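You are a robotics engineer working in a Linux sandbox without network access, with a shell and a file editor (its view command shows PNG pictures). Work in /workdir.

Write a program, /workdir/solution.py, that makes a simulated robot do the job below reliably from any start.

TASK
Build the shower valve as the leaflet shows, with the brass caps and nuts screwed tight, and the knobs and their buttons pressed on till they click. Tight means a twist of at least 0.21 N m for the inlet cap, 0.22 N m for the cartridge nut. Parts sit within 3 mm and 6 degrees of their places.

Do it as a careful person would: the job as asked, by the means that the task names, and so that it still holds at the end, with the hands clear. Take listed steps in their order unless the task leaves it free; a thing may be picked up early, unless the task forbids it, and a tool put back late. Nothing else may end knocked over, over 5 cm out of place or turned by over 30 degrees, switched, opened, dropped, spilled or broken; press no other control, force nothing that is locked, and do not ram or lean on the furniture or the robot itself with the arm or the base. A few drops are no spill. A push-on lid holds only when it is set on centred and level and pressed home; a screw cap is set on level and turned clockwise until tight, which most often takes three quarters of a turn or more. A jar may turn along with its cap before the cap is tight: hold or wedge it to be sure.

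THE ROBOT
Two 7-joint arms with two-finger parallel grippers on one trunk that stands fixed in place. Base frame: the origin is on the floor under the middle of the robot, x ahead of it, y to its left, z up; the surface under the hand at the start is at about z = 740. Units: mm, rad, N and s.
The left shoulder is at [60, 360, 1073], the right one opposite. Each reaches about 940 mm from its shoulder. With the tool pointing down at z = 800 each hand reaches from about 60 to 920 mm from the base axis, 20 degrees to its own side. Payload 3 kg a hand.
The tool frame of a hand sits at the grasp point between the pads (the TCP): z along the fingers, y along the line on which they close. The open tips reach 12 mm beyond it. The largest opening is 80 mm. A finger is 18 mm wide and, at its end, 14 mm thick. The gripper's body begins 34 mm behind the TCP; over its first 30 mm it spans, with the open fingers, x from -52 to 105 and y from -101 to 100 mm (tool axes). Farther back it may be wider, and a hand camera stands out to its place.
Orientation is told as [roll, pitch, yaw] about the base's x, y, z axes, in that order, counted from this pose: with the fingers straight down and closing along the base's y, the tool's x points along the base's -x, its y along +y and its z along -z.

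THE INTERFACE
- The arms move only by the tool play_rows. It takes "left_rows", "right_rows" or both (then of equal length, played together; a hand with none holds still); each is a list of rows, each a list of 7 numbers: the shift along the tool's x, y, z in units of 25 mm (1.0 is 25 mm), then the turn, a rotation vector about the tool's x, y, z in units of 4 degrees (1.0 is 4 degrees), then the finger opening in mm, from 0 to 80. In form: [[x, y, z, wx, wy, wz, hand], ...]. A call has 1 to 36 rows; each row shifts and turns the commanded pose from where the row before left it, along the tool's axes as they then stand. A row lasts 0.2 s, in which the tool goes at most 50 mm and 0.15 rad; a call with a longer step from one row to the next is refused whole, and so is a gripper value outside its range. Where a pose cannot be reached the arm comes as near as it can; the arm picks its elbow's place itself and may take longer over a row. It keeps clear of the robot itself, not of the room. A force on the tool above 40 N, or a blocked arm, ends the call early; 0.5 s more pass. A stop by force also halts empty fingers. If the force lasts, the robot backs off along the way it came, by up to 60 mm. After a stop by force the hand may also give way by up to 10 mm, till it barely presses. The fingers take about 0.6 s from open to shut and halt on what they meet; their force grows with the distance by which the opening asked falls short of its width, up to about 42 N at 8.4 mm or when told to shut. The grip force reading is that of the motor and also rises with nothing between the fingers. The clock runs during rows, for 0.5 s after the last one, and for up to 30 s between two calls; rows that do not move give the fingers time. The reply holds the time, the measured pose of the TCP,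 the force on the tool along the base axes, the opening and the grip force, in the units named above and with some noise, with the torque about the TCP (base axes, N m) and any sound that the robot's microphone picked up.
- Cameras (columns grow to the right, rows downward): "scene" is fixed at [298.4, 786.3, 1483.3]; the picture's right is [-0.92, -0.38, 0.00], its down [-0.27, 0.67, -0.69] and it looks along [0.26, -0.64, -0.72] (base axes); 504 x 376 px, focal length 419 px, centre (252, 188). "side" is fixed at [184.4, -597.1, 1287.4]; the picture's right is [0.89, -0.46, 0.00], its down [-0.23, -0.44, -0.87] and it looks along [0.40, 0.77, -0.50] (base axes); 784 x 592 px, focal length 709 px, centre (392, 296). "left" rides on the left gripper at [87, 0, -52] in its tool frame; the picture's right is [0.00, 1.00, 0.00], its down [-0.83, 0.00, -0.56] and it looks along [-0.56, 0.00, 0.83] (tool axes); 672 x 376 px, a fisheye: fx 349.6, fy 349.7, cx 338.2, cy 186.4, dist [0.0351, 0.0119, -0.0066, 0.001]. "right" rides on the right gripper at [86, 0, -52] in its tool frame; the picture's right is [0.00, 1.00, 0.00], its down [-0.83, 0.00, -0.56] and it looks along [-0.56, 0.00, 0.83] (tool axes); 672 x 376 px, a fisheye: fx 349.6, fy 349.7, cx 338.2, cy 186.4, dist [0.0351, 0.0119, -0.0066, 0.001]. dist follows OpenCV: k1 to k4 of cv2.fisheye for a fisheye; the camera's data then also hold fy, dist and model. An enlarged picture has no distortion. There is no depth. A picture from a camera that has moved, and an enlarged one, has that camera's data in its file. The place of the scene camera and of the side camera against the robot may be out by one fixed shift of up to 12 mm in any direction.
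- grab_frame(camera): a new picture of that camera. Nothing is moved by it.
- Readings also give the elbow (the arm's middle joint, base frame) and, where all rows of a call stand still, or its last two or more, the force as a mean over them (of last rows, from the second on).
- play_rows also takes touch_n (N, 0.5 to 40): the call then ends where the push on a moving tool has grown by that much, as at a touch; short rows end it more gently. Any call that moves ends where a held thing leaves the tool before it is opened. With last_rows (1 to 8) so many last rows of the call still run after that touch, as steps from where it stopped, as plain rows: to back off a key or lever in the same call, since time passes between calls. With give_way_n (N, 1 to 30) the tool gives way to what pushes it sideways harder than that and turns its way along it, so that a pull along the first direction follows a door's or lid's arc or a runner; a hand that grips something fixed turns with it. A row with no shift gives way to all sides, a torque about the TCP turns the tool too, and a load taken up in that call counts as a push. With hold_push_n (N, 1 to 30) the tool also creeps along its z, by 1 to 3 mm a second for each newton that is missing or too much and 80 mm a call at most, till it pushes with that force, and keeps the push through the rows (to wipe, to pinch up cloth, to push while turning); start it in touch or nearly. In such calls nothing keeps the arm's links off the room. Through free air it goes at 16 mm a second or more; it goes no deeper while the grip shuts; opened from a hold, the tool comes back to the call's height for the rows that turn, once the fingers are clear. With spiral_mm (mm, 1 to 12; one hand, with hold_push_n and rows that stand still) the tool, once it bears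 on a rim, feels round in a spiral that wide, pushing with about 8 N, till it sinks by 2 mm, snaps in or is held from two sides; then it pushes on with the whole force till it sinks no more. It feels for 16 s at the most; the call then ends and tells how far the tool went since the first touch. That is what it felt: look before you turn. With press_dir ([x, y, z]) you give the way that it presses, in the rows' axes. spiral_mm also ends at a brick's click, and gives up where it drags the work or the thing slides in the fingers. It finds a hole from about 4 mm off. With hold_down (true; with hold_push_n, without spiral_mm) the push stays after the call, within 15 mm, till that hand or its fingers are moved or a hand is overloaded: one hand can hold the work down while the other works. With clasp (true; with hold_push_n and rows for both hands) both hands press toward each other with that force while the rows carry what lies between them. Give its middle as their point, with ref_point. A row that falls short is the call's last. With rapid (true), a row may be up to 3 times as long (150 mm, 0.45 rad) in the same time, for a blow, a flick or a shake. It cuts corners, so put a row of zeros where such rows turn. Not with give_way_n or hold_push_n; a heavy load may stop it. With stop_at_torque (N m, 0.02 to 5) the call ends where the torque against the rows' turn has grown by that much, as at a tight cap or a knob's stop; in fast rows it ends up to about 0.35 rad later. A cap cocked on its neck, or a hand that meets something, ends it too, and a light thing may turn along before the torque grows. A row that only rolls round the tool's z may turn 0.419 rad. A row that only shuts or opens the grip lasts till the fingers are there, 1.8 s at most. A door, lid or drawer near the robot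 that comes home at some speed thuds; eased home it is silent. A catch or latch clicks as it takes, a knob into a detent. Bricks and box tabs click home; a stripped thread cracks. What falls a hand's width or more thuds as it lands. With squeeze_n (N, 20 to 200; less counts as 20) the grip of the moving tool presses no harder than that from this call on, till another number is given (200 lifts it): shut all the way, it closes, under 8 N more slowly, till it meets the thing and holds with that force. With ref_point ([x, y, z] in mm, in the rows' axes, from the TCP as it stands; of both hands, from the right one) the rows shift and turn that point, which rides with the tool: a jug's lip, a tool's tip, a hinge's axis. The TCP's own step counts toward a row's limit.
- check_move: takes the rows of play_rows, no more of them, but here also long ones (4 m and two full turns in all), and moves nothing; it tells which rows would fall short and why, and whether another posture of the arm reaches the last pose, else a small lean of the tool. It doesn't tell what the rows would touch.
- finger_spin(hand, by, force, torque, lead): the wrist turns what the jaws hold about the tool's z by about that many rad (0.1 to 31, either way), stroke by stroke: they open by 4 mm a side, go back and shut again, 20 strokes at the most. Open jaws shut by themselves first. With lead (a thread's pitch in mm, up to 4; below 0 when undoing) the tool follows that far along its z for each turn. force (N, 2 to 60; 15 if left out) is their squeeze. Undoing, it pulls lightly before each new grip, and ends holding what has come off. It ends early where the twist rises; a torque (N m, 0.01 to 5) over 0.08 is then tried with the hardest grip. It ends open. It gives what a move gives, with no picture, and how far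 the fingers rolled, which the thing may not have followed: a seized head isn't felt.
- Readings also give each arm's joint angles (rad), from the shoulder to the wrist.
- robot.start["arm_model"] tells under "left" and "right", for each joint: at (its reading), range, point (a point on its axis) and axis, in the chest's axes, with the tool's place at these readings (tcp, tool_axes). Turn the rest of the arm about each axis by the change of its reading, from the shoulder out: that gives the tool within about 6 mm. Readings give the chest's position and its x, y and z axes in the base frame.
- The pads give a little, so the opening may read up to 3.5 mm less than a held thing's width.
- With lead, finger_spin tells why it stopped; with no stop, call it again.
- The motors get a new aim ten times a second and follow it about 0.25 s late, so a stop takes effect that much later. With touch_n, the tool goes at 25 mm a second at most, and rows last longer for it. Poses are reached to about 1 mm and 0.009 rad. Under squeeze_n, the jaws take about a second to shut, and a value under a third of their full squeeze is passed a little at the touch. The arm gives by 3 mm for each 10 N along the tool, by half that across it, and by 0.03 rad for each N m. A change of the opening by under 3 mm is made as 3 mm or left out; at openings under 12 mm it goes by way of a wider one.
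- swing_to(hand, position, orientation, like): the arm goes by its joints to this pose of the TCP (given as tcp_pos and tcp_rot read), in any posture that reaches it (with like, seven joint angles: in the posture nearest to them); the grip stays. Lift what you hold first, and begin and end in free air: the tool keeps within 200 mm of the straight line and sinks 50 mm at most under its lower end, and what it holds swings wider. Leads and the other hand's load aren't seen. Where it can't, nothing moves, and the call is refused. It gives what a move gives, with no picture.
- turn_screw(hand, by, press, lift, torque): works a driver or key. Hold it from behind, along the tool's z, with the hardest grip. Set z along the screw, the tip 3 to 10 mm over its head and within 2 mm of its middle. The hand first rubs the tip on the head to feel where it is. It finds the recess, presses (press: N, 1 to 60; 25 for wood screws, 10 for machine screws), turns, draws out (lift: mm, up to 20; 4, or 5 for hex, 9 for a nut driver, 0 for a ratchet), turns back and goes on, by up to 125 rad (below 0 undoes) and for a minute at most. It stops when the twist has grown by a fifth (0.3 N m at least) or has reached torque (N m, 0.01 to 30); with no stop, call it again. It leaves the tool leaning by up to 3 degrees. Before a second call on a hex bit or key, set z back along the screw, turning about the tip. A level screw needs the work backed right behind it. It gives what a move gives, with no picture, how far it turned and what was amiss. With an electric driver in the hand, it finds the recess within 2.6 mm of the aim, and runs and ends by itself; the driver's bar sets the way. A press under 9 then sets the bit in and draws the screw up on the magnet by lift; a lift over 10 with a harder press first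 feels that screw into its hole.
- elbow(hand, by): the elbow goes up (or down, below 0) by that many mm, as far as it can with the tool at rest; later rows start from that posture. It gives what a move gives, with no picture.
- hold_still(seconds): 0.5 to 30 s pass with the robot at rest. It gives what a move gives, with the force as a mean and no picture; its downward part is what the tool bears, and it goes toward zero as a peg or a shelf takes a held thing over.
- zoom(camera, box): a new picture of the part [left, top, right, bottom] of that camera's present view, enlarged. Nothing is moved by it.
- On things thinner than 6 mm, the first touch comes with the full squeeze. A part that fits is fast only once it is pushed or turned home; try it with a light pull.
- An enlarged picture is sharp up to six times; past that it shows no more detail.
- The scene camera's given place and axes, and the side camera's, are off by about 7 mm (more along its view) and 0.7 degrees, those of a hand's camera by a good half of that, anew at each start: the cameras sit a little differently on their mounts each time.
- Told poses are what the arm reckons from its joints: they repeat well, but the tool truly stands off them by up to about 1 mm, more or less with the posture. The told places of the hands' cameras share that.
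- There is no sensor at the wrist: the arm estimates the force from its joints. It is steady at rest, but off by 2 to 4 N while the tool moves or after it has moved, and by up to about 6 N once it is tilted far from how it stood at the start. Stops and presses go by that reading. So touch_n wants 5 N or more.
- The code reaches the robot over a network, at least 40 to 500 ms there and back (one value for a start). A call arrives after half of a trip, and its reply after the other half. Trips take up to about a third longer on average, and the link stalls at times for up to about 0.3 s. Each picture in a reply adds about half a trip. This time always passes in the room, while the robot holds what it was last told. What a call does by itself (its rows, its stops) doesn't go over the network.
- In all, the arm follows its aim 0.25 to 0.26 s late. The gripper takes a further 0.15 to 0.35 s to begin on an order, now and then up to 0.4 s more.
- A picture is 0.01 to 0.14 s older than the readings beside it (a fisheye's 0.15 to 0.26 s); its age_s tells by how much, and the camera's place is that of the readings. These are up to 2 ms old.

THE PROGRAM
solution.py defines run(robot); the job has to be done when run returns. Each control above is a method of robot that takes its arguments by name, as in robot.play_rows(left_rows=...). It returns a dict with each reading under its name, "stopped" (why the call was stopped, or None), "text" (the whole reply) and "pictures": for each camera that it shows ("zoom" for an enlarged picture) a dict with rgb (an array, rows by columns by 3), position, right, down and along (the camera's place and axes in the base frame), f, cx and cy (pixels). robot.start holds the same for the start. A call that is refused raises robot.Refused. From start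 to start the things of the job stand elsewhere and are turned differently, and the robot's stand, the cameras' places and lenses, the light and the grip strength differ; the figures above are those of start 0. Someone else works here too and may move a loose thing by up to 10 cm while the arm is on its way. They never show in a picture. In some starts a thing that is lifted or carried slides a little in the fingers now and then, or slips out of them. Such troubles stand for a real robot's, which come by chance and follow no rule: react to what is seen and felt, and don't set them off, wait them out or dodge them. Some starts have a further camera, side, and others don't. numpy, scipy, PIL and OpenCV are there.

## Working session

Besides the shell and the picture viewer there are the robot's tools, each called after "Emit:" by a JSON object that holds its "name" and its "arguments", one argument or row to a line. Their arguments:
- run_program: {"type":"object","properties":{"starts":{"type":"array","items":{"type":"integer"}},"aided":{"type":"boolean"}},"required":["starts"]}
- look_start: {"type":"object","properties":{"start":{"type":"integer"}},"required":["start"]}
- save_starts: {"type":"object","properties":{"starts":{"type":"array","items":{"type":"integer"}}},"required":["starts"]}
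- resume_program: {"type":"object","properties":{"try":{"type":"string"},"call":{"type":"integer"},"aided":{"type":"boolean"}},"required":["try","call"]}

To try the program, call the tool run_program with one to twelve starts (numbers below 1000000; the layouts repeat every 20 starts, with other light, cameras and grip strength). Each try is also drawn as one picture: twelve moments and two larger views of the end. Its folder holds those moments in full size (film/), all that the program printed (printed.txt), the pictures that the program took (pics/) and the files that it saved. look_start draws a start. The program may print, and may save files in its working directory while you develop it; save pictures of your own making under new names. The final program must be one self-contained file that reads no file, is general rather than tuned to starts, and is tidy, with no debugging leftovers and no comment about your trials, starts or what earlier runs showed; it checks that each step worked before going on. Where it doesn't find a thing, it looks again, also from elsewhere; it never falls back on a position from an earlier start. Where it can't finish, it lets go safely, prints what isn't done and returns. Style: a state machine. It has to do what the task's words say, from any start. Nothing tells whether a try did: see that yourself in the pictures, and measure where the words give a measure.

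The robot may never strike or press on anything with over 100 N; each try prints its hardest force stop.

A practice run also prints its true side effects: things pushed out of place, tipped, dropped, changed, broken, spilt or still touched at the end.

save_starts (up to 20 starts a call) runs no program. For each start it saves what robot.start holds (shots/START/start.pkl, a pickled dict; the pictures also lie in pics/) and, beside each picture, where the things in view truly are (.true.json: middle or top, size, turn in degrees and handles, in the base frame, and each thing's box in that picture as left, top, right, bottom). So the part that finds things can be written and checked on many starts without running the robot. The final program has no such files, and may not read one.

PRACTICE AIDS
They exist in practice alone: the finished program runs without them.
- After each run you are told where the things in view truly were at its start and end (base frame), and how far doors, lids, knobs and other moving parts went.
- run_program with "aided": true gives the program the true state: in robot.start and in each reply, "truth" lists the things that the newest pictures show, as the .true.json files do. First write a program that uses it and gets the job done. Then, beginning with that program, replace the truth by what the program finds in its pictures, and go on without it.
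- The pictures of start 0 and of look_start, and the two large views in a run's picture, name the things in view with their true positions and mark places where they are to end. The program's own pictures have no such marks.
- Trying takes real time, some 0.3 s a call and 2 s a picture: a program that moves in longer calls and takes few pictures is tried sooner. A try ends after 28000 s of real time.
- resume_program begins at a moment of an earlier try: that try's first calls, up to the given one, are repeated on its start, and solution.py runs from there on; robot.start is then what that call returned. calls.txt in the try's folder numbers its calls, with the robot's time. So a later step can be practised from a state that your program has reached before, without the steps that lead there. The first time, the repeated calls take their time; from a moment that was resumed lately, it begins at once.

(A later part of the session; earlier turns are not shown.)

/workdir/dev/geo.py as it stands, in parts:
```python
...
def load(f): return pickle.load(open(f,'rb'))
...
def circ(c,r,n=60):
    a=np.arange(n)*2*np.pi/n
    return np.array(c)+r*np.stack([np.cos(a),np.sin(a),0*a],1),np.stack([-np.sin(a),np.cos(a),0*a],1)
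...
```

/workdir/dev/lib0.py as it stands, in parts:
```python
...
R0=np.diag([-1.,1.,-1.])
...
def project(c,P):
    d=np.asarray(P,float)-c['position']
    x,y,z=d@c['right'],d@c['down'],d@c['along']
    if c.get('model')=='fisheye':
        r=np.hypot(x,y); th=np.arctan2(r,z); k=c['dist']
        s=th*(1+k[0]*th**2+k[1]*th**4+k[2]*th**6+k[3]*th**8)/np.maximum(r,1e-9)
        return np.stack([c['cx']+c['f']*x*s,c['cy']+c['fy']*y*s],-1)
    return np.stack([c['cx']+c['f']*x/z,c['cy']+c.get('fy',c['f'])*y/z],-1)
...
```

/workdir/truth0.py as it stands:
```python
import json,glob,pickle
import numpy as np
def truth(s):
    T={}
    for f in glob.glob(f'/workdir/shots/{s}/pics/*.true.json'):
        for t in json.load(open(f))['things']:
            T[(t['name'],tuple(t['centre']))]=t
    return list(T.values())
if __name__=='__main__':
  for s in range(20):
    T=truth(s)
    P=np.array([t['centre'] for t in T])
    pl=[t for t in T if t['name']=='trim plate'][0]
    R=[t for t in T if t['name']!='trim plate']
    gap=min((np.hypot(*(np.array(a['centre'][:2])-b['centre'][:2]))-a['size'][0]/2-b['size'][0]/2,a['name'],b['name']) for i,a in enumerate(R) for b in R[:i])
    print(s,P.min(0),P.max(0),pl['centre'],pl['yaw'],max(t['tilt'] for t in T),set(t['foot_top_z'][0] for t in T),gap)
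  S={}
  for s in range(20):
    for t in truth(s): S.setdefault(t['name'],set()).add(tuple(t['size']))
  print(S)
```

```bash
cd /workdir; python3 - <<'EOF'
import truth0, numpy as np
S={'L':np.array([60,360]),'R':np.array([60,-360])}
tg={'check valve':(97,-97),'gauze strainer':(97,-97),'inlet cap':(97,-97),'thermostat cartridge':(35.65,),'flow cartridge':(-35.65,),'cartridge nut':(35.65,-35.65),'chrome sleeve':(35.65,-35.65),'trim plate':(0,),'stop ring':(35.65,),'black knob':(35.65,),'chrome knob':(-35.65,),'red knob button':(35.65,),'blue knob button':(-35.65,)}
for s in range(20):
    T=truth0.truth(s); pl=[t for t in T if t['name']=='trim plate'][0]['centre']; V=np.array([pl[0]-135,pl[1]-200])
    out=[];near=[]
    for t in T:
        p=np.array(t['centre'][:2])
        for y in tg[t['name']]:
            d=min(max(np.linalg.norm(p-S[a]),np.linalg.norm(V+[0,y]-S[a])) for a in S)
            if d>760: out.append(f"{t['name'][:9]}{p.astype(int)}>{y:.0f}:{d:.0f}")
        q=p-V
        if abs(q[0])<100 and abs(q[1])<200: near.append(f"{t['name'][:9]}{q.astype(int)}")
    print(s,V,len(T),' '.join(out),'| NEAR',' '.join(near))
EOF
```

```text
0 [630. 100.] 16 stop ring[794  72]>36:788 | NEAR check val[-98 157] gauze str[ 84 -91]
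1 [480.   0.] 16  | NEAR black kno[ 46 163]
2 [580.   0.] 16  | NEAR chrome sl[-93 147]
3 [530.   0.] 16  | NEAR stop ring[-83 -49] cartridge[  76 -187]
4 [430.  50.] 16  | NEAR red knob [-94 -29]
5 [530. 150.] 16  | NEAR check val[-95 -26] gauze str[-93  54] cartridge[77 21]
6 [480.  50.] 16  | NEAR gauze str[-85  25] gauze str[  81 -172] cartridge[-97 135] black kno[-81 -40]
7 [480. 100.] 16  | NEAR check val[ 66 157] check val[ -37 -192] black kno[-87 195]
8 [580. -50.] 16 red knob [766 -21]>36:783 | NEAR gauze str[76 62] stop ring[ -82 -176]
9 [580.   0.] 16  | NEAR check val[-86 139] inlet cap[ -65 -183]
10 [530.   0.] 16  | NEAR check val[-86  44] gauze str[ 58 193] gauze str[ -70 -164] flow cart[-86 119] chrome sl[  91 -118]
11 [580. -50.] 16  | NEAR chrome sl[-54 198] inlet cap[-98 -11] black kno[96  0]
12 [ 480. -100.] 16  | NEAR gauze str[-85 -56] stop ring[  86 -195] inlet cap[-89 175]
13 [580. 100.] 16 gauze str[ 493 -286]>97:762 | NEAR chrome sl[-83 188] inlet cap[ 41 194] cartridge[-78  37]
14 [580.   0.] 16  | NEAR check val[ 74 -59] inlet cap[-70 171]
15 [580. 100.] 16 check val[ 624 -325]>97:762 chrome sl[778 -41]>36:786 chrome sl[778 -41]>-36:786 | NEAR gauze str[-68  16] gauze str[-88 -57] stop ring[ -96 -146] red knob [  37 -187]
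16 [630. 100.] 16 thermosta[ 811 -204]>36:767 flow cart[806  27]>-36:817 stop ring[805 111]>36:786 | NEAR check val[-92 -50] red knob [  -1 -184] cartridge[  56 -181]
17 [480.  50.] 16  | NEAR gauze str[-96 128] chrome sl[-80 189] black kno[  3 188]
18 [630. -50.] 16 gauze str[621 387]>-97:763 inlet cap[840 146]>97:809 inlet cap[840 146]>-97:809 inlet cap[ 804 -107]>97:786 inlet cap[ 804 -107]>-97:786 cartridge[785 -34]>36:795 cartridge[785 -34]>-36:795 | NEAR check val[ -10 -173] stop ring[  41 -180]
19 [530. -50.] 16  | NEAR stop ring[  62 -143]
```

```bash
cd /workdir/dev; cat > v2.py <<'EOF'
from geo import *
import glob
np.set_printoptions(precision=2,suppress=True,linewidth=200)
for s in (0,4,7):
  for h in('left','right'):
    A=[];B=[];Rs=[]
    for f in sorted(glob.glob(f'../runs/009_start{s}/*_{h}*.pkl')):
        c=load(f); p,R=c['tool']; C=np.column_stack([c['right'],c['down'],c['along']])
        Rc=C@CAMR.T; Rs.append(Rot.from_matrix(R.T@Rc).as_rotvec()*1000)
        A.append(np.hstack([Rc,np.eye(3)[:,:2]])); B.append(c['position']-p)
    A=np.vstack(A);B=np.concatenate(B); x=np.linalg.lstsq(A,B,rcond=None)[0]
    print(s,h,x,'res',np.abs((A@x-B).reshape(-1,3)).max(0),'rot',np.mean(Rs,0),np.std(Rs,0))
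for s in range(0,20,3):
    S=load(f'../shots/{s}/start.pkl')
    for h in('left','right'):
        c=S['pictures'][h]; R=Rot.from_euler('xyz',S[h+'_tcp_rot']).as_matrix()@R0
        print(s,h,R.T@(c['position']-S[h+'_tcp_pos']),S[h+'_tcp_pos'],end=' | ')
    print(S['chest position'])
print(S['arm_model']['right'])
EOF
python3 v2.py
```

```text
0 left [ 87.06   0.07 -50.04  -0.64  -0.03] res [0.22 0.35 0.33] rot [ 0.87  0.64 -0.66] [0.76 1.15 0.54]
0 right [ 86.42   0.22 -51.18   0.48  -0.42] res [0.23 0.38 0.24] rot [ 0.25  1.58 -1.13] [1.04 0.73 0.7 ]
4 left [ 86.52  -0.06 -50.72   0.49   0.02] res [0.39 0.25 0.35] rot [-0.09  0.79  1.15] [0.76 0.44 0.49]
4 right [ 86.35  -0.19 -51.4   -0.69   0.17] res [0.22 0.37 0.23] rot [-0.31  0.85  1.03] [0.52 0.57 0.42]
7 left [ 86.46   0.12 -50.09   0.71   0.26] res [0.33 0.45 0.22] rot [ 0.7   0.94 -1.81] [0.78 0.76 0.36]
7 right [ 86.44   0.18 -50.97  -0.79  -0.05] res [0.18 0.34 0.32] rot [-0.65  1.06 -1.57] [0.85 0.77 0.46]
0 left [ 87.7   -0.02 -50.18] [486.5, 337.2, 1066.1] | 0 right [ 85.9   -0.3  -51.37] [556.1, -154.6, 1089.9] | [0.1, 0.2, 1072.9]
3 left [ 84.3   0.7 -46.4] [494.2, 435.8, 1012.1] | 3 right [ 86.5   -0.65 -51.  ] [408.7, -36.6, 1078.3] | [0.0, -0.1, 1072.9]
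6 left [ 86.4    0.8  -50.17] [487.5, 320.3, 1054.2] | 6 right [ 86.5  -0.5 -51. ] [676.5, -166.5, 1085.1] | [0.1, 0.2, 1072.8]
9 left [ 87.   -0.4 -50.6] [477.7, 229.8, 1107.9] | 9 right [ 85.6    0.13 -51.4 ] [613.8, -248.2, 1039.4] | [0.0, 0.0, 1073.1]
12 left [ 86.2  -1.1 -50.1] [524.9, 248.1, 1044.5] | 12 right [ 86.3   0.9 -51.1] [577.1, -295.9, 1055.1] | [-0.1, 0.1, 1073.2]
15 left [ 86.7   -0.3  -50.83] [546.8, 408.8, 1090.8] | 15 right [ 85.9    0.08 -51.13] [408.2, -46.9, 1100.7] | [-0.0, -0.0, 1072.9]
18 left [ 85.5   -0.07 -50.2 ] [549.3, 171.0, 1071.1] | 18 right [ 87.    0.1 -51.2] [524.0, -318.7, 1042.4] | [-0.1, -0.1, 1073.0]
{'at': [0.00925, -0.21049, 0.07714, 2.38342, 0.01972, 0.96796, 0.07313], 'range': [[-2.86234, 2.86234], [-1.72788, 1.72788], [-2.86234, 2.86234], [0.10472, 3.03687], [-2.86234, 2.86234], [-0.57596, 3.12414], [-3.64774, 2.07694]], 'point': [[60.0, -360.0, 0.0], [60.0, -360.0, 0.0], [-6.0, -360.6, 309.0], [74.3, -353.5, 326.2], [436.3, -325.2, 176.5], [436.3, -325.2, 176.5], [524.1, -318.8, 69.5]], 'axis': [[0.0, 0.0, 1.0], [-0.0092, 1.0, 0.0], [-0.209, -0.0019, 0.9779], [-0.0845, 0.9963, -0.0161], [0.8216, 0.0605, -0.5668], [-0.0734, 0.9973, 0.0001], [0.0001, 0.0001, -1.0]], 'slides': [False, False, False, False, False, False, False], 'tcp': [524.1, -318.7, -30.5], 'tool_axes': [[-1.0, -0.0004, -0.0001], [-0.0004, 1.0, 0.0001], [0.0001, 0.0001, -1.0]]}
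```

```bash
cd /workdir/dev; cat > v3.py <<'EOF'
from geo import *
sys.path.insert(0,'/workdir'); import truth0
np.set_printoptions(precision=2,suppress=True,linewidth=200)
G={'check valve':(0,3,21),'gauze strainer':(0,7,15),'inlet cap':(0,11,27),'thermostat cartridge':(10,11,27),'flow cartridge':(10,11,27),'cartridge nut':(13,15,17),'chrome sleeve':(10,16,40),'trim plate':(0,6,17),'stop ring':(8,10,9.5),'black knob':(13,16,26),'chrome knob':(13,16,26),'red knob button':(0,7,15),'blue knob button':(0,7,15)}
rows={k:[] for k in list(G)+['table']}
tiles=[]
for s in range(20):
    S=load(f'../shots/{s}/start.pkl'); T=truth0.truth(s)
    for h in('left','right'):
        c=S['pictures'][h]; im=c['rgb']
        X=np.random.default_rng(0).uniform([-100,-150,740],[200,150,740],(500,3))+np.r_[S[h+'_tcp_pos'][:2],0]*[1,1,0]
        u=project(c,X).astype(int); ok=(u[:,0]>=0)&(u[:,0]<672)&(u[:,1]>=0)&(u[:,1]<220); tb=np.median(im[u[ok,1],u[ok,0]],0); rows['table'].append(tb)
        for t in T:
            a,b,z=G[t['name']]; P=np.vstack([circ((*t['centre'][:2],740+z),r,12)[0] for r in(a,b)]); u=project(c,P).astype(int)
            if u[:,0].min()>0 and u[:,0].max()<671 and u[:,1].min()>0 and u[:,1].max()<215: rows[t['name']].append(np.median(im[u[:,1],u[:,0]],0))
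        if h=='right': tiles.append(cv2.resize(im[:250],None,fx=.55,fy=.55,interpolation=cv2.INTER_AREA))
for k,v in rows.items():
    if not v: continue
    v=np.array(v,np.float32); H=cv2.cvtColor(v[None]/255,cv2.COLOR_RGB2HSV)[0]
    if 'red' in k or 'thermo' in k: H[:,0]=(H[:,0]+180)%360-180
    print(k,len(v),np.median(v,0),'H',np.percentile(H[:,0],[0,10,90,100]),'S',np.percentile(H[:,1],[0,10,90,100]),'V',np.percentile(H[:,2],[0,10,90,100]))
Image.fromarray(np.vstack([np.hstack(tiles[i:i+4]) for i in range(0,20,4)])).save('/workdir/pics/a.png')
EOF
python3 v3.py
```

```text
check valve 42 [109.  156.5 111.5] H [ 55.2   86.34 133.47 163.45] S [0.06 0.12 0.52 0.58] V [0.35 0.43 0.85 1.  ]
gauze strainer 30 [180.  172.5 163. ] H [  8.57  29.57 137.43 176.84] S [0.02 0.03 0.15 0.26] V [0.26 0.47 0.84 0.97]
inlet cap 24 [129.   97.5  32. ] H [36.12 36.87 42.11 44.68] S [0.65 0.71 0.8  0.8 ] V [0.42 0.44 0.63 0.72]
thermostat cartridge 12 [112.5  52.5  45.5] H [ 4.46  4.97 13.63 15.18] S [0.47 0.51 0.74 0.77] V [0.35 0.37 0.51 0.64]
flow cartridge 14 [39.75 70.   96.25] H [182.4  197.3  215.4  217.54] S [0.31 0.43 0.69 0.71] V [0.28 0.29 0.46 0.55]
cartridge nut 36 [120.  94.  39.] H [ 36.56  38.96  88.45 108.57] S [0.35 0.49 0.76 0.77] V [0.27 0.32 0.6  0.71]
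chrome sleeve 30 [132.5 127.5 109.5] H [ 40.75  42.67  79.31 138.26] S [0.07 0.1  0.24 0.27] V [0.37 0.39 0.64 0.89]
trim plate 24 [116.5 114.   99. ] H [34.55 41.94 59.25 90.  ] S [0.08 0.12 0.24 0.31] V [0.25 0.37 0.56 0.64]
stop ring 20 [167.5  140.75  45.5 ] H [ 43.64  44.92  71.15 100.  ] S [0.26 0.35 0.83 0.85] V [0.36 0.41 0.87 0.95]
black knob 21 [39.5 39.5 37. ] H [ 24.    41.54 155.17 204.  ] S [0.06 0.06 0.24 0.25] V [0.12 0.13 0.24 0.48]
red knob button 16 [180.   55.   45.5] H [  2.29   4.02  10.06 120.  ] S [0.18 0.58 0.8  0.82] V [0.5  0.52 0.8  0.83]
table 40 [74.5 96.5 79.5] H [ 96.36 108.05 147.86 157.5 ] S [0.18 0.21 0.29 0.31] V [0.28 0.33 0.47 0.52]
```

View /workdir/pics/a.png

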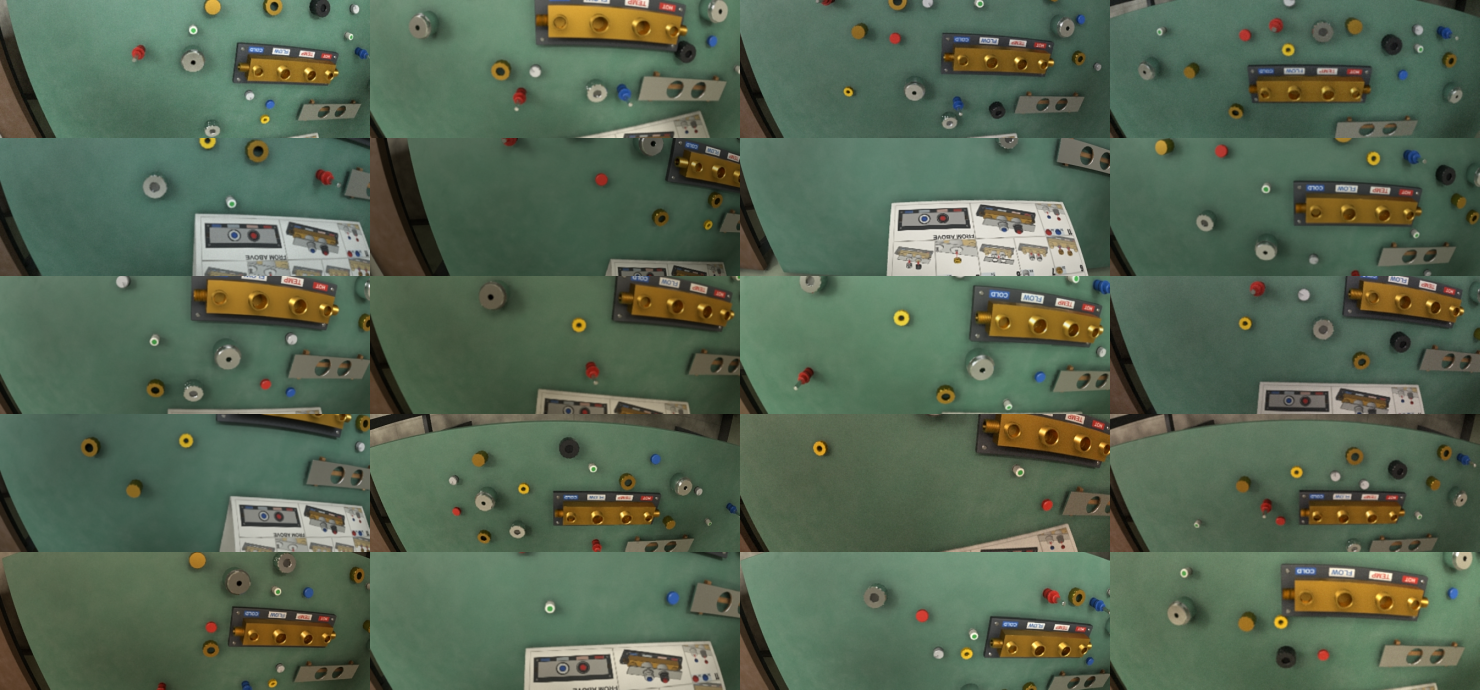

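```bash
mkdir -p /workdir/src; cd /workdir/src; cat > a_model.py <<'EOF'
"""Builds the shower valve of the leaflet with two arms, their hand cameras and their sense of touch.

Lengths are in mm and angles in rad. Heights of parts count from their own foot, seats from the table.
"""
from dataclasses import dataclass, field
from enum import Enum, auto

import cv2
import numpy as np
from scipy.optimize import least_squares
from scipy.spatial.transform import Rotation

TABLE = 740.0


# ---------------------------------------------------------------- the parts and the leaflet

@dataclass(frozen=True)
class Kind:
    """A sort of part: how it looks and how it is taken and fitted."""
    name: str
    radius: float
    height: float
    circles: tuple      # (radius, height) of the edges that show from above
    patches: tuple      # (inner radius, outer radius, height, colour) of the faces that show from above
    grip_width: float   # width between the pads
    grip_at: float      # height of the finger tips
    seat: float         # height of its foot once it is fitted


CARTRIDGE_CIRCLES = ((13.3, 26.5), (9.0, 37.0), (7.85, 38.0))
KNOB_CIRCLES = ((19.2, 26), (9.2, 26), (8.2, 25))
BUTTON_CIRCLES = ((12.2, 13.8), (10.8, 15))

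CHECK_VALVE = Kind("check valve", 8, 21, ((7.9, 20), (6.9, 21), (4.9, 21)),
                   ((0, 3.5, 21, "green"), (6, 7.5, 21, "grey")), 15.8, 11, 40)
STRAINER = Kind("gauze strainer", 11.2, 15, ((11.2, 13.8), (9.9, 15)), ((0, 9.5, 15, "grey"),), 22, 3, 52)
CAP = Kind("inlet cap", 15.4, 27, ((15.1, 26), (14.3, 27)), ((0, 13.5, 27, "brass"),), 30.6, 10, 43)
THERMOSTAT = Kind("thermostat cartridge", 13.4, 64, CARTRIDGE_CIRCLES,
                  ((9, 12, 27, "red"), (0, 3, 64, "grey")), 18, 27.7, 32)
FLOW_CARTRIDGE = Kind("flow cartridge", 13.4, 64, CARTRIDGE_CIRCLES,
                      ((9, 12, 27, "blue"), (0, 3, 64, "grey")), 18, 27.7, 32)
NUT = Kind("cartridge nut", 19, 17, ((18.8, 16), (17.95, 17), (9.4, 17)), ((11, 17, 17, "brass"),), 37.6, 8, 46)
SLEEVE = Kind("chrome sleeve", 25, 40, ((21.5, 39), (20.3, 40), (5.2, 40)), ((7, 19, 40, "grey"),), 49.6, 19, 40)
PLATE = Kind("trim plate", 29, 5, ((22, 5),), (), 58, -6, 70)
STOP_RING = Kind("stop ring", 13, 9.5, ((12.4, 9), (5.5, 9.5)), ((6.5, 11, 9.5, "brass"),), 25.5, 2, 80)
BLACK_KNOB = Kind("black knob", 21, 26, KNOB_CIRCLES, ((11, 18, 26, "black"),), 41.5, 10, 81)
CHROME_KNOB = Kind("chrome knob", 21, 26, KNOB_CIRCLES, ((11, 18, 26, "grey"),), 41.5, 10, 81)
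RED_BUTTON = Kind("red knob button", 12.3, 15, BUTTON_CIRCLES, ((0, 10, 15, "red"),), 24, 7.5, 100.5)
BLUE_BUTTON = Kind("blue knob button", 12.3, 15, BUTTON_CIRCLES, ((0, 10, 15, "blue"),), 24, 7.5, 100.5)

PORTS = {"HOT": 97.0, "TEMP": 35.65, "MIDDLE": 0.0, "FLOW": -35.65, "COLD": -97.0}   # along the valve

LEAFLET = (
    (CHECK_VALVE, "HOT"), (CHECK_VALVE, "COLD"), (STRAINER, "HOT"), (STRAINER, "COLD"),
    (CAP, "HOT"), (CAP, "COLD"), (THERMOSTAT, "TEMP"), (FLOW_CARTRIDGE, "FLOW"),
    (NUT, "TEMP"), (NUT, "FLOW"), (SLEEVE, "TEMP"), (SLEEVE, "FLOW"), (PLATE, "MIDDLE"),
    (STOP_RING, "TEMP"), (BLACK_KNOB, "TEMP"), (CHROME_KNOB, "FLOW"),
    (RED_BUTTON, "TEMP"), (BLUE_BUTTON, "FLOW"),
)

BODY_HALF, BODY_TOP = (26.0, 115.0), 40.0
LABEL_OFFSET, LABEL_TOP = -36.7, 14.5
PLATE_HALF, PLATE_REST = (29.0, 124.0), 12.0


def turn_z(angle):
    c, s = np.cos(angle), np.sin(angle)
    return np.array([[c, -s, 0], [s, c, 0], [0, 0, 1.0]])


def outline(circles, count=48):
    """Points on level circles round the z axis, and the tangents there."""
    a = (np.arange(count) + 0.5) * 2 * np.pi / count
    points = [np.column_stack([r * np.cos(a), r * np.sin(a), np.full(count, z)]) for r, z in circles]
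    tangent = np.column_stack([-np.sin(a), np.cos(a), np.zeros(count)])
    return np.vstack(points), np.tile(tangent, (len(circles), 1))

EOF
cat > b_vision.py <<'EOF'

# ---------------------------------------------------------------- pictures

# Log of red/green and of blue/green against the mat's own, and the spread that is allowed.
HUES = {"mat": (0, 0, 0.13), "grey": (0.30, 0.10, 0.17), "black": (0.26, 0.13, 0.25), "brass": (0.48, -0.92, 0.42),
        "red": (1.35, 0.0, 0.5), "blue": (-0.35, 0.8, 0.42), "green": (-0.42, -0.42, 0.3)}


class View:
    """A pinhole picture and the place from where it was taken."""

    def __init__(self, picture, position, axes):
        self.log = np.log(picture["rgb"].astype(np.float32) + 6)
        self.position, self.axes = position, axes
        self.lens = np.array([[picture["f"], 0, picture["cx"] - 0.5], [0, picture["f"], picture["cy"] - 0.5], [0, 0, 1]])
        self.mat = None
        self._likeness, self._blurred = {}, {}

    def project(self, points):
        h = (points - self.position) @ (self.axes @ self.lens.T)
        return h[..., :2] / np.maximum(h[..., 2:], 1.0)

    def shows(self, pixels, margin=0):
        return np.all((pixels > margin) & (pixels < np.array(self.log.shape[1::-1]) - 1 - margin), axis=-1)

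    def scale(self, point):
        """Pixels for each mm near a point."""
        return self.lens[0, 0] / ((point - self.position) @ self.axes[:, 2])

    def blurred(self, sigma):
        sigma = max(1.0, round(sigma * 2) / 2)
        if sigma not in self._blurred:
            self._blurred[sigma] = cv2.GaussianBlur(self.log, (0, 0), sigma)
        return self._blurred[sigma]

    def likeness(self, colour):
        """How much each pixel is like a colour, from 0 to 1."""
        if colour not in self._likeness:
            red, green, blue = cv2.split(self.blurred(1.0) - self.mat)
            to_red, to_blue, spread = HUES[colour]
            away = ((red - green - to_red) ** 2 + (blue - green - to_blue) ** 2) / spread ** 2
            like = 1 / (1 + away ** 3)
            if colour in ("grey", "black"):
                light = np.clip((green + 0.7) / 0.35, 0, 1)
                like = like * (light if colour == "grey" else 1 - light)
            self._likeness[colour] = like.astype(np.float32)
        return self._likeness[colour]

    def flatten(self, image, grid, height):
        """An image of this view laid on the level plane at that height; NaN where it shows nothing."""
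        corner = np.array([*grid.low, TABLE + height]) - self.position
        plane = np.column_stack([[0, grid.step, 0], [grid.step, 0, 0], corner])
        return cv2.warpPerspective(image, self.lens @ self.axes.T @ plane, grid.shape[::-1],
                                   flags=cv2.INTER_LINEAR | cv2.WARP_INVERSE_MAP, borderValue=(np.nan,) * 3)

    def profiles(self, sigma, pixels, normals, offsets):
        """The strength of edges across the given normals, at offsets along them."""
        image = self.blurred(sigma)
        at = (pixels[:, None] + offsets[:, None] * normals[:, None]).astype(np.float32)
        half = normals[:, None].astype(np.float32)
        ahead, behind = (cv2.remap(image, at + s * half, None, cv2.INTER_LINEAR, borderMode=cv2.BORDER_REPLICATE)
                         for s in (1, -1))
        return np.linalg.norm(ahead - behind, axis=2) * max(1.0, sigma)

    def edge_frame(self, points, tangents):
        pixels = self.project(points)
        along = self.project(points + 0.01 * tangents) - pixels
        return pixels, along[:, ::-1] * [1, -1] / np.maximum(np.linalg.norm(along, axis=1, keepdims=True), 1e-9)


class Grid:
    """A rectangle of the table cut into cells; rows run along x, columns along y."""

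    def __init__(self, low, high, step):
        self.low, self.step = np.array(low, float), step
        self.shape = tuple(int(n) for n in (np.array(high) - self.low) / step)

    def place(self, cells):
        return self.low + np.asarray(cells) * self.step


def best_shift(view, points, tangents, shifts, blur):
    """The one of the shifts that lays an outline best on the edges of a view, and how well it lies."""
    pixels, normals = view.edge_frame(points, tangents)
    across = np.einsum("snk,nk->sn", view.project(points + shifts[:, None]) - pixels, normals)
    sigma = blur * view.scale(points.mean(axis=0))
    step, reach = max(0.5, sigma / 2), np.abs(across).max() + 2
    strength = view.profiles(sigma, pixels, normals, np.arange(-reach, reach, step))
    found = strength[np.arange(len(points)), np.rint((across + reach) / step).astype(int).clip(0, strength.shape[1] - 1)]
    scores = np.mean(found / (found + 0.15), axis=1)
    return shifts[scores.argmax()], scores.max()


def level_shifts(reach, step):
    a = np.arange(-reach, reach + step / 2, step)
    x, y = np.meshgrid(a, a)
    return np.column_stack([x.ravel(), y.ravel(), np.zeros(x.size)])


def ring_mean(image, inner, outer, step):
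    n = int(np.ceil(outer / step))
    distance = np.hypot(*np.mgrid[-n:n + 1, -n:n + 1]) * step
    kernel = ((distance >= inner) & (distance <= outer)).astype(np.float32)
    return cv2.filter2D(np.nan_to_num(image), -1, kernel / kernel.sum())


def sightings(view, kind, grid):
    """(score, place) of everything in a view that looks like an upright part of this kind."""
    flats = [view.flatten(view.likeness(colour), grid, height) for _, _, height, colour in kind.patches]
    inner, outer, height, _ = kind.patches[0]
    match = np.min([ring_mean(flat, p[0], p[1], grid.step) for flat, p in zip(flats, kind.patches)], axis=0)
    match -= ring_mean(flats[0], kind.radius + 2, kind.radius + 6, grid.step)
    peaks = (match > 0.2) & (match >= cv2.dilate(match, np.ones((9, 9), np.uint8)))
    points, tangents = outline(kind.circles, 24)
    found = []
    for cell in np.argwhere(peaks):
        foot = np.array([*grid.place(cell), TABLE])
        if view.shows(view.project(points + foot)).all():
            shift, fit = best_shift(view, points + foot, tangents, level_shifts(4, 0.8), 0.7)
            found.append((fit * np.sqrt(match[tuple(cell)]), (foot + shift)[:2]))
    return found


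def mosaic(views, colour, grid, height):
    """The mean likeness to a colour over all views, on a level plane."""
    flats = np.array([view.flatten(view.likeness(colour), grid, height) for view in views])
    return np.nansum(flats, axis=0) / np.maximum(np.isfinite(flats).sum(axis=0), 1)


def find_bar(image, grid, half):
    """Middle and turn of the blob that is most like a bar with these half sizes along x and y."""
    mask = cv2.morphologyEx((image > 0.5).astype(np.uint8), cv2.MORPH_OPEN, np.ones((3, 3), np.uint8))
    best, misfit = None, 25.0
    for contour in cv2.findContours(mask, cv2.RETR_EXTERNAL, cv2.CHAIN_APPROX_SIMPLE)[0]:
        corners = grid.place(cv2.boxPoints(cv2.minAreaRect(contour))[:, ::-1])
        short, long = sorted((corners[1] - corners[0], corners[2] - corners[1]), key=np.linalg.norm)
        error = abs(np.linalg.norm(short) / 2 - half[0]) + abs(np.linalg.norm(long) / 2 - half[1]) / 2
        if error < misfit:
            long = long * np.sign(long[1])
            best, misfit = (corners.mean(axis=0), np.arctan2(-long[0], long[1])), error
    return best

EOF
cat > ../dev/v4.py <<'EOF'
import sys,pickle,time
sys.path.insert(0,'/workdir'); import truth0
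from PIL import Image
exec(open('/workdir/src/a_model.py').read()+open('/workdir/src/b_vision.py').read())
np.set_printoptions(precision=2,suppress=True,linewidth=200)
s=int(sys.argv[1]); views=[]
grid=Grid((200,-680),(960,720),2.0)
for h in('left','right'):
    vs=[]
    for k in range(4):
        c=pickle.load(open(f'/workdir/runs/009_start{s}/sv_{h}{k}.pkl','rb'))
        vs.append(View(c,c['position'],np.column_stack([c['right'],c['down'],c['along']])))
    mat=np.median(np.vstack([v.log[::8,::8].reshape(-1,3) for v in vs]),0)
    for v in vs: v.mat=mat
    views+=vs
t=time.time()
M=[mosaic(views,c,grid,z) for c,z in(('brass',40),('grey',17),('mat',0))]
print(find_bar(M[0],grid,BODY_HALF),find_bar(M[1],grid,PLATE_HALF),time.time()-t)
Image.fromarray((np.vstack(M)*255).astype(np.uint8)).save('/workdir/pics/a.png')
T=truth0.truth(s)
for kind in dict.fromkeys(k for k,_ in LEAFLET):
    if kind is PLATE: continue
    S=sorted([x for v in views for x in sightings(v,kind,grid)],key=lambda x:-x[0]); C=[]
    for sc,p in S:
        for c in C:
            if np.linalg.norm(c[0][1]-p)<12: c.append((sc,p)); break
        else: C.append([(sc,p)])
    print(kind.name)
    for c in C[:5]:
        p=np.mean([x[1] for x in c],0); tt=min(T,key=lambda t:np.linalg.norm(p-t['centre'][:2])); d=np.linalg.norm(p-tt['centre'][:2])
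        print('   ',p.round(),np.array([x[0] for x in c]),tt['name'] if d<30 else '-',round(d,1))
print(time.time()-t)
EOF
python3 ../dev/v4.py 4
```

```text
(array([426.,  47.]), np.float64(-0.0)) (array([565.95, 250.89]), np.float64(-0.010416292511301167)) 0.23127412796020508
check valve
    [412. 270.] [0.76 0.75 0.73 0.72] check valve 2.9
    [ 625. -128.] [0.73 0.71 0.71 0.69 0.67] check valve 4.3
gauze strainer
    [ 312. -168.] [0.77 0.77] gauze strainer 2.3
    [265.  13.] [0.77 0.76] gauze strainer 2.0
    [ 620. -128.] [0.55 0.54 0.49 0.48] check valve 9.1
    [389.  97.] [0.52] - 92.9
    [ 621. -118.] [0.52] check valve 13.2
inlet cap
    [ 444. -232.] [0.77 0.67 0.67] inlet cap 3.4
    [478. 287.] [0.76 0.72 0.69 0.69] inlet cap 1.8
    [ 501. -166.] [0.64] stop ring 23.4
    [ 501. -183.] [0.61] stop ring 22.4
    [ 517. -184.] [0.58] stop ring 9.2
thermostat cartridge
    [560.  55.] [0.6  0.58 0.58 0.57] thermostat cartridge 1.5
    [694. -80.] [0.25 0.21] - 81.6
    [758. 139.] [0.22] - 213.2
    [736. 178.] [0.21] - 185.9
    [408. 154.] [0.2] - 114.0
flow cartridge
    [392. 459.] [0.5] flow cartridge 2.2
    [753. 182.] [0.24] - 200.0
    [748. 134.] [0.19] - 202.1
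cartridge nut
    [528. -92.] [0.8  0.69 0.65] cartridge nut 4.7
    [290. -68.] [0.79] cartridge nut 2.2
    [ 509. -171.] [0.4  0.37 0.27] stop ring 14.1
    [480. 288.] [0.38 0.37 0.37 0.34] inlet cap 4.8
    [ 446. -232.] [0.37 0.36 0.32] inlet cap 1.2
chrome sleeve
    [364. 352.] [0.77] chrome sleeve 2.8
    [ 367. -336.] [0.76] chrome sleeve 3.8
    [ 588. -266.] [0.57] - 111.7
    [ 574. -252.] [0.57] - 91.8
    [ 575. -266.] [0.53] - 104.0
stop ring
    [ 518. -176.] [0.8  0.77 0.76 0.71] stop ring 4.4
    [434. -71.] [0.48 0.37 0.31 0.22] - 101.6
    [ 521. -102.] [0.48 0.37] cartridge nut 16.0
    [517. -88.] [0.46 0.29] cartridge nut 16.0
    [524. -76.] [0.44] cartridge nut 18.6
black knob
    [288. 237.] [0.64 0.55] black knob 2.6
    [434. 178.] [0.34 0.29 0.26] - 92.8
    [677.  14.] [0.3] - 122.3
    [428. -92.] [0.3] - 104.6
    [390. -91.] [0.29] - 100.1
chrome knob
    [ 591. -262.] [0.75 0.66 0.65] - 110.1
    [ 691. -121.] [0.36 0.35 0.32] - 62.2
    [665. 212.] [0.32 0.32] - 107.3
    [289. 236.] [0.32] black knob 2.8
    [384.  13.] [0.32 0.3  0.28 0.25] - 48.5
red knob button
    [336.  22.] [0.74 0.72] red knob button 1.3
    [765. 147.] [0.67] - 222.6
    [550.  55.] [0.63 0.61] thermostat cartridge 12.4
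    [756. 192.] [0.58] - 199.1
    [571.  55.] [0.57 0.54 0.53] thermostat cartridge 8.5
blue knob button
    [432. 226.] [0.71 0.71 0.7  0.68] - 47.8
    [765. 180.] [0.59] - 212.2
    [762. 130.] [0.52] - 213.4
    [394. 460.] [0.46] flow cartridge 4.1
    [ 697. -127.] [0.39] - 68.2
2.8074746131896973
```

View /workdir/pics/a.png

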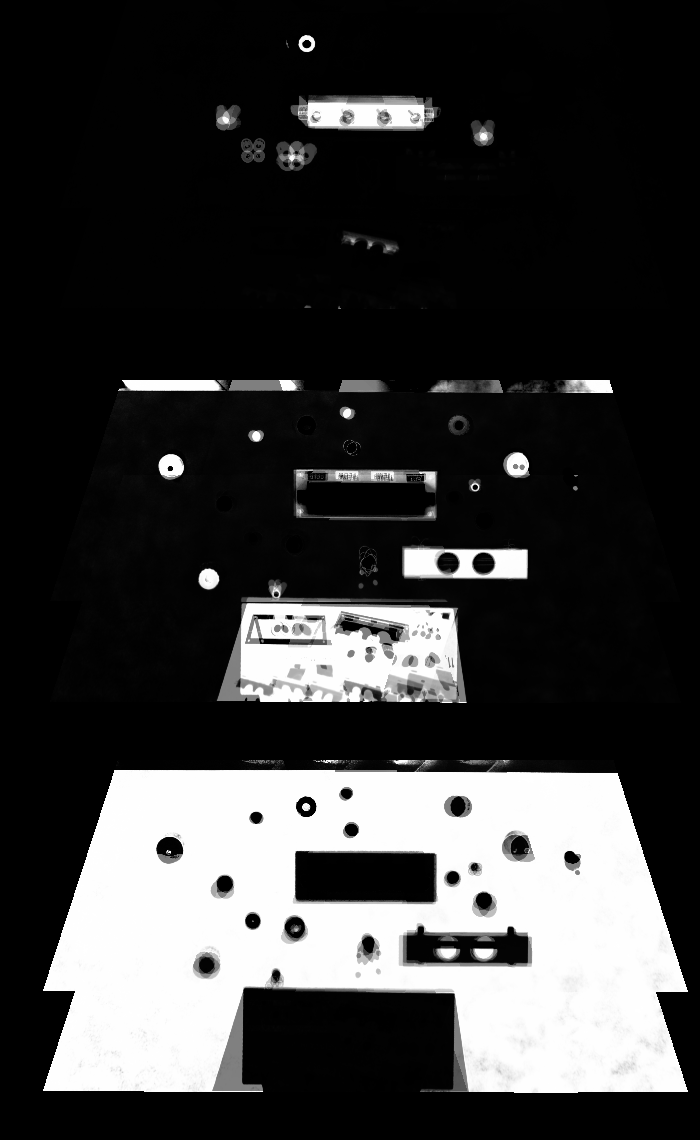

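```bash
cd /workdir; df -h . | tail -1; du -sh runs; ls runs/021_start1/pics | head -8; cat runs/021_start1/pics/$(ls runs/021_start1/pics | grep json | head -1) | head -c 600; grep -h -o 'stop=stopped[^>]*pics' runs/*/printed.txt runs/*/log.txt | sed 's/row [0-9]*/row N/' | sort | uniq -c; grep -h 'heard' runs/021_start1/printed.txt | head
```

```text
/dev/vda        252G  2.0G   80G   3% /
516M	runs
173_right.json
173_right.png
181_zoom.json
181_zoom.png
182_side.json
182_side.png
184_side.json
184_side.png
{"position": [382.0, -358.0, 971.1], "right": [0.0012, 1.0, 0.0004], "down": [0.827, -0.0013, 0.5621], "along": [0.5621, -0.0004, -0.8271], "f": 349.6, "cx": 338.2, "cy": 186.4, "fy": 349.7, "dist": [0.0351, 0.0119, -0.0066, 0.001], "model": "fisheye", "age_s": 0.234}     15 stop=stopped in row N (right hand): the force on the tool changed by as much as was asked; the commanded pose now lies on the row's line, as far along as the tool got pics
      1 stop=stopped in row N (right hand): the force on the tool passed its limit at 42 N (the readings are from after the stop); the commanded pose is now the measured one pics
      1 stop=stopped in row N (right hand): the force on the tool passed its limit at 72 N (the readings are from after the stop); the commanded pose is now the measured one pics
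     >> {'hold_push_n': 20} ['heard: snap', 'stops so far: 1, the hardest at 42 N']
```

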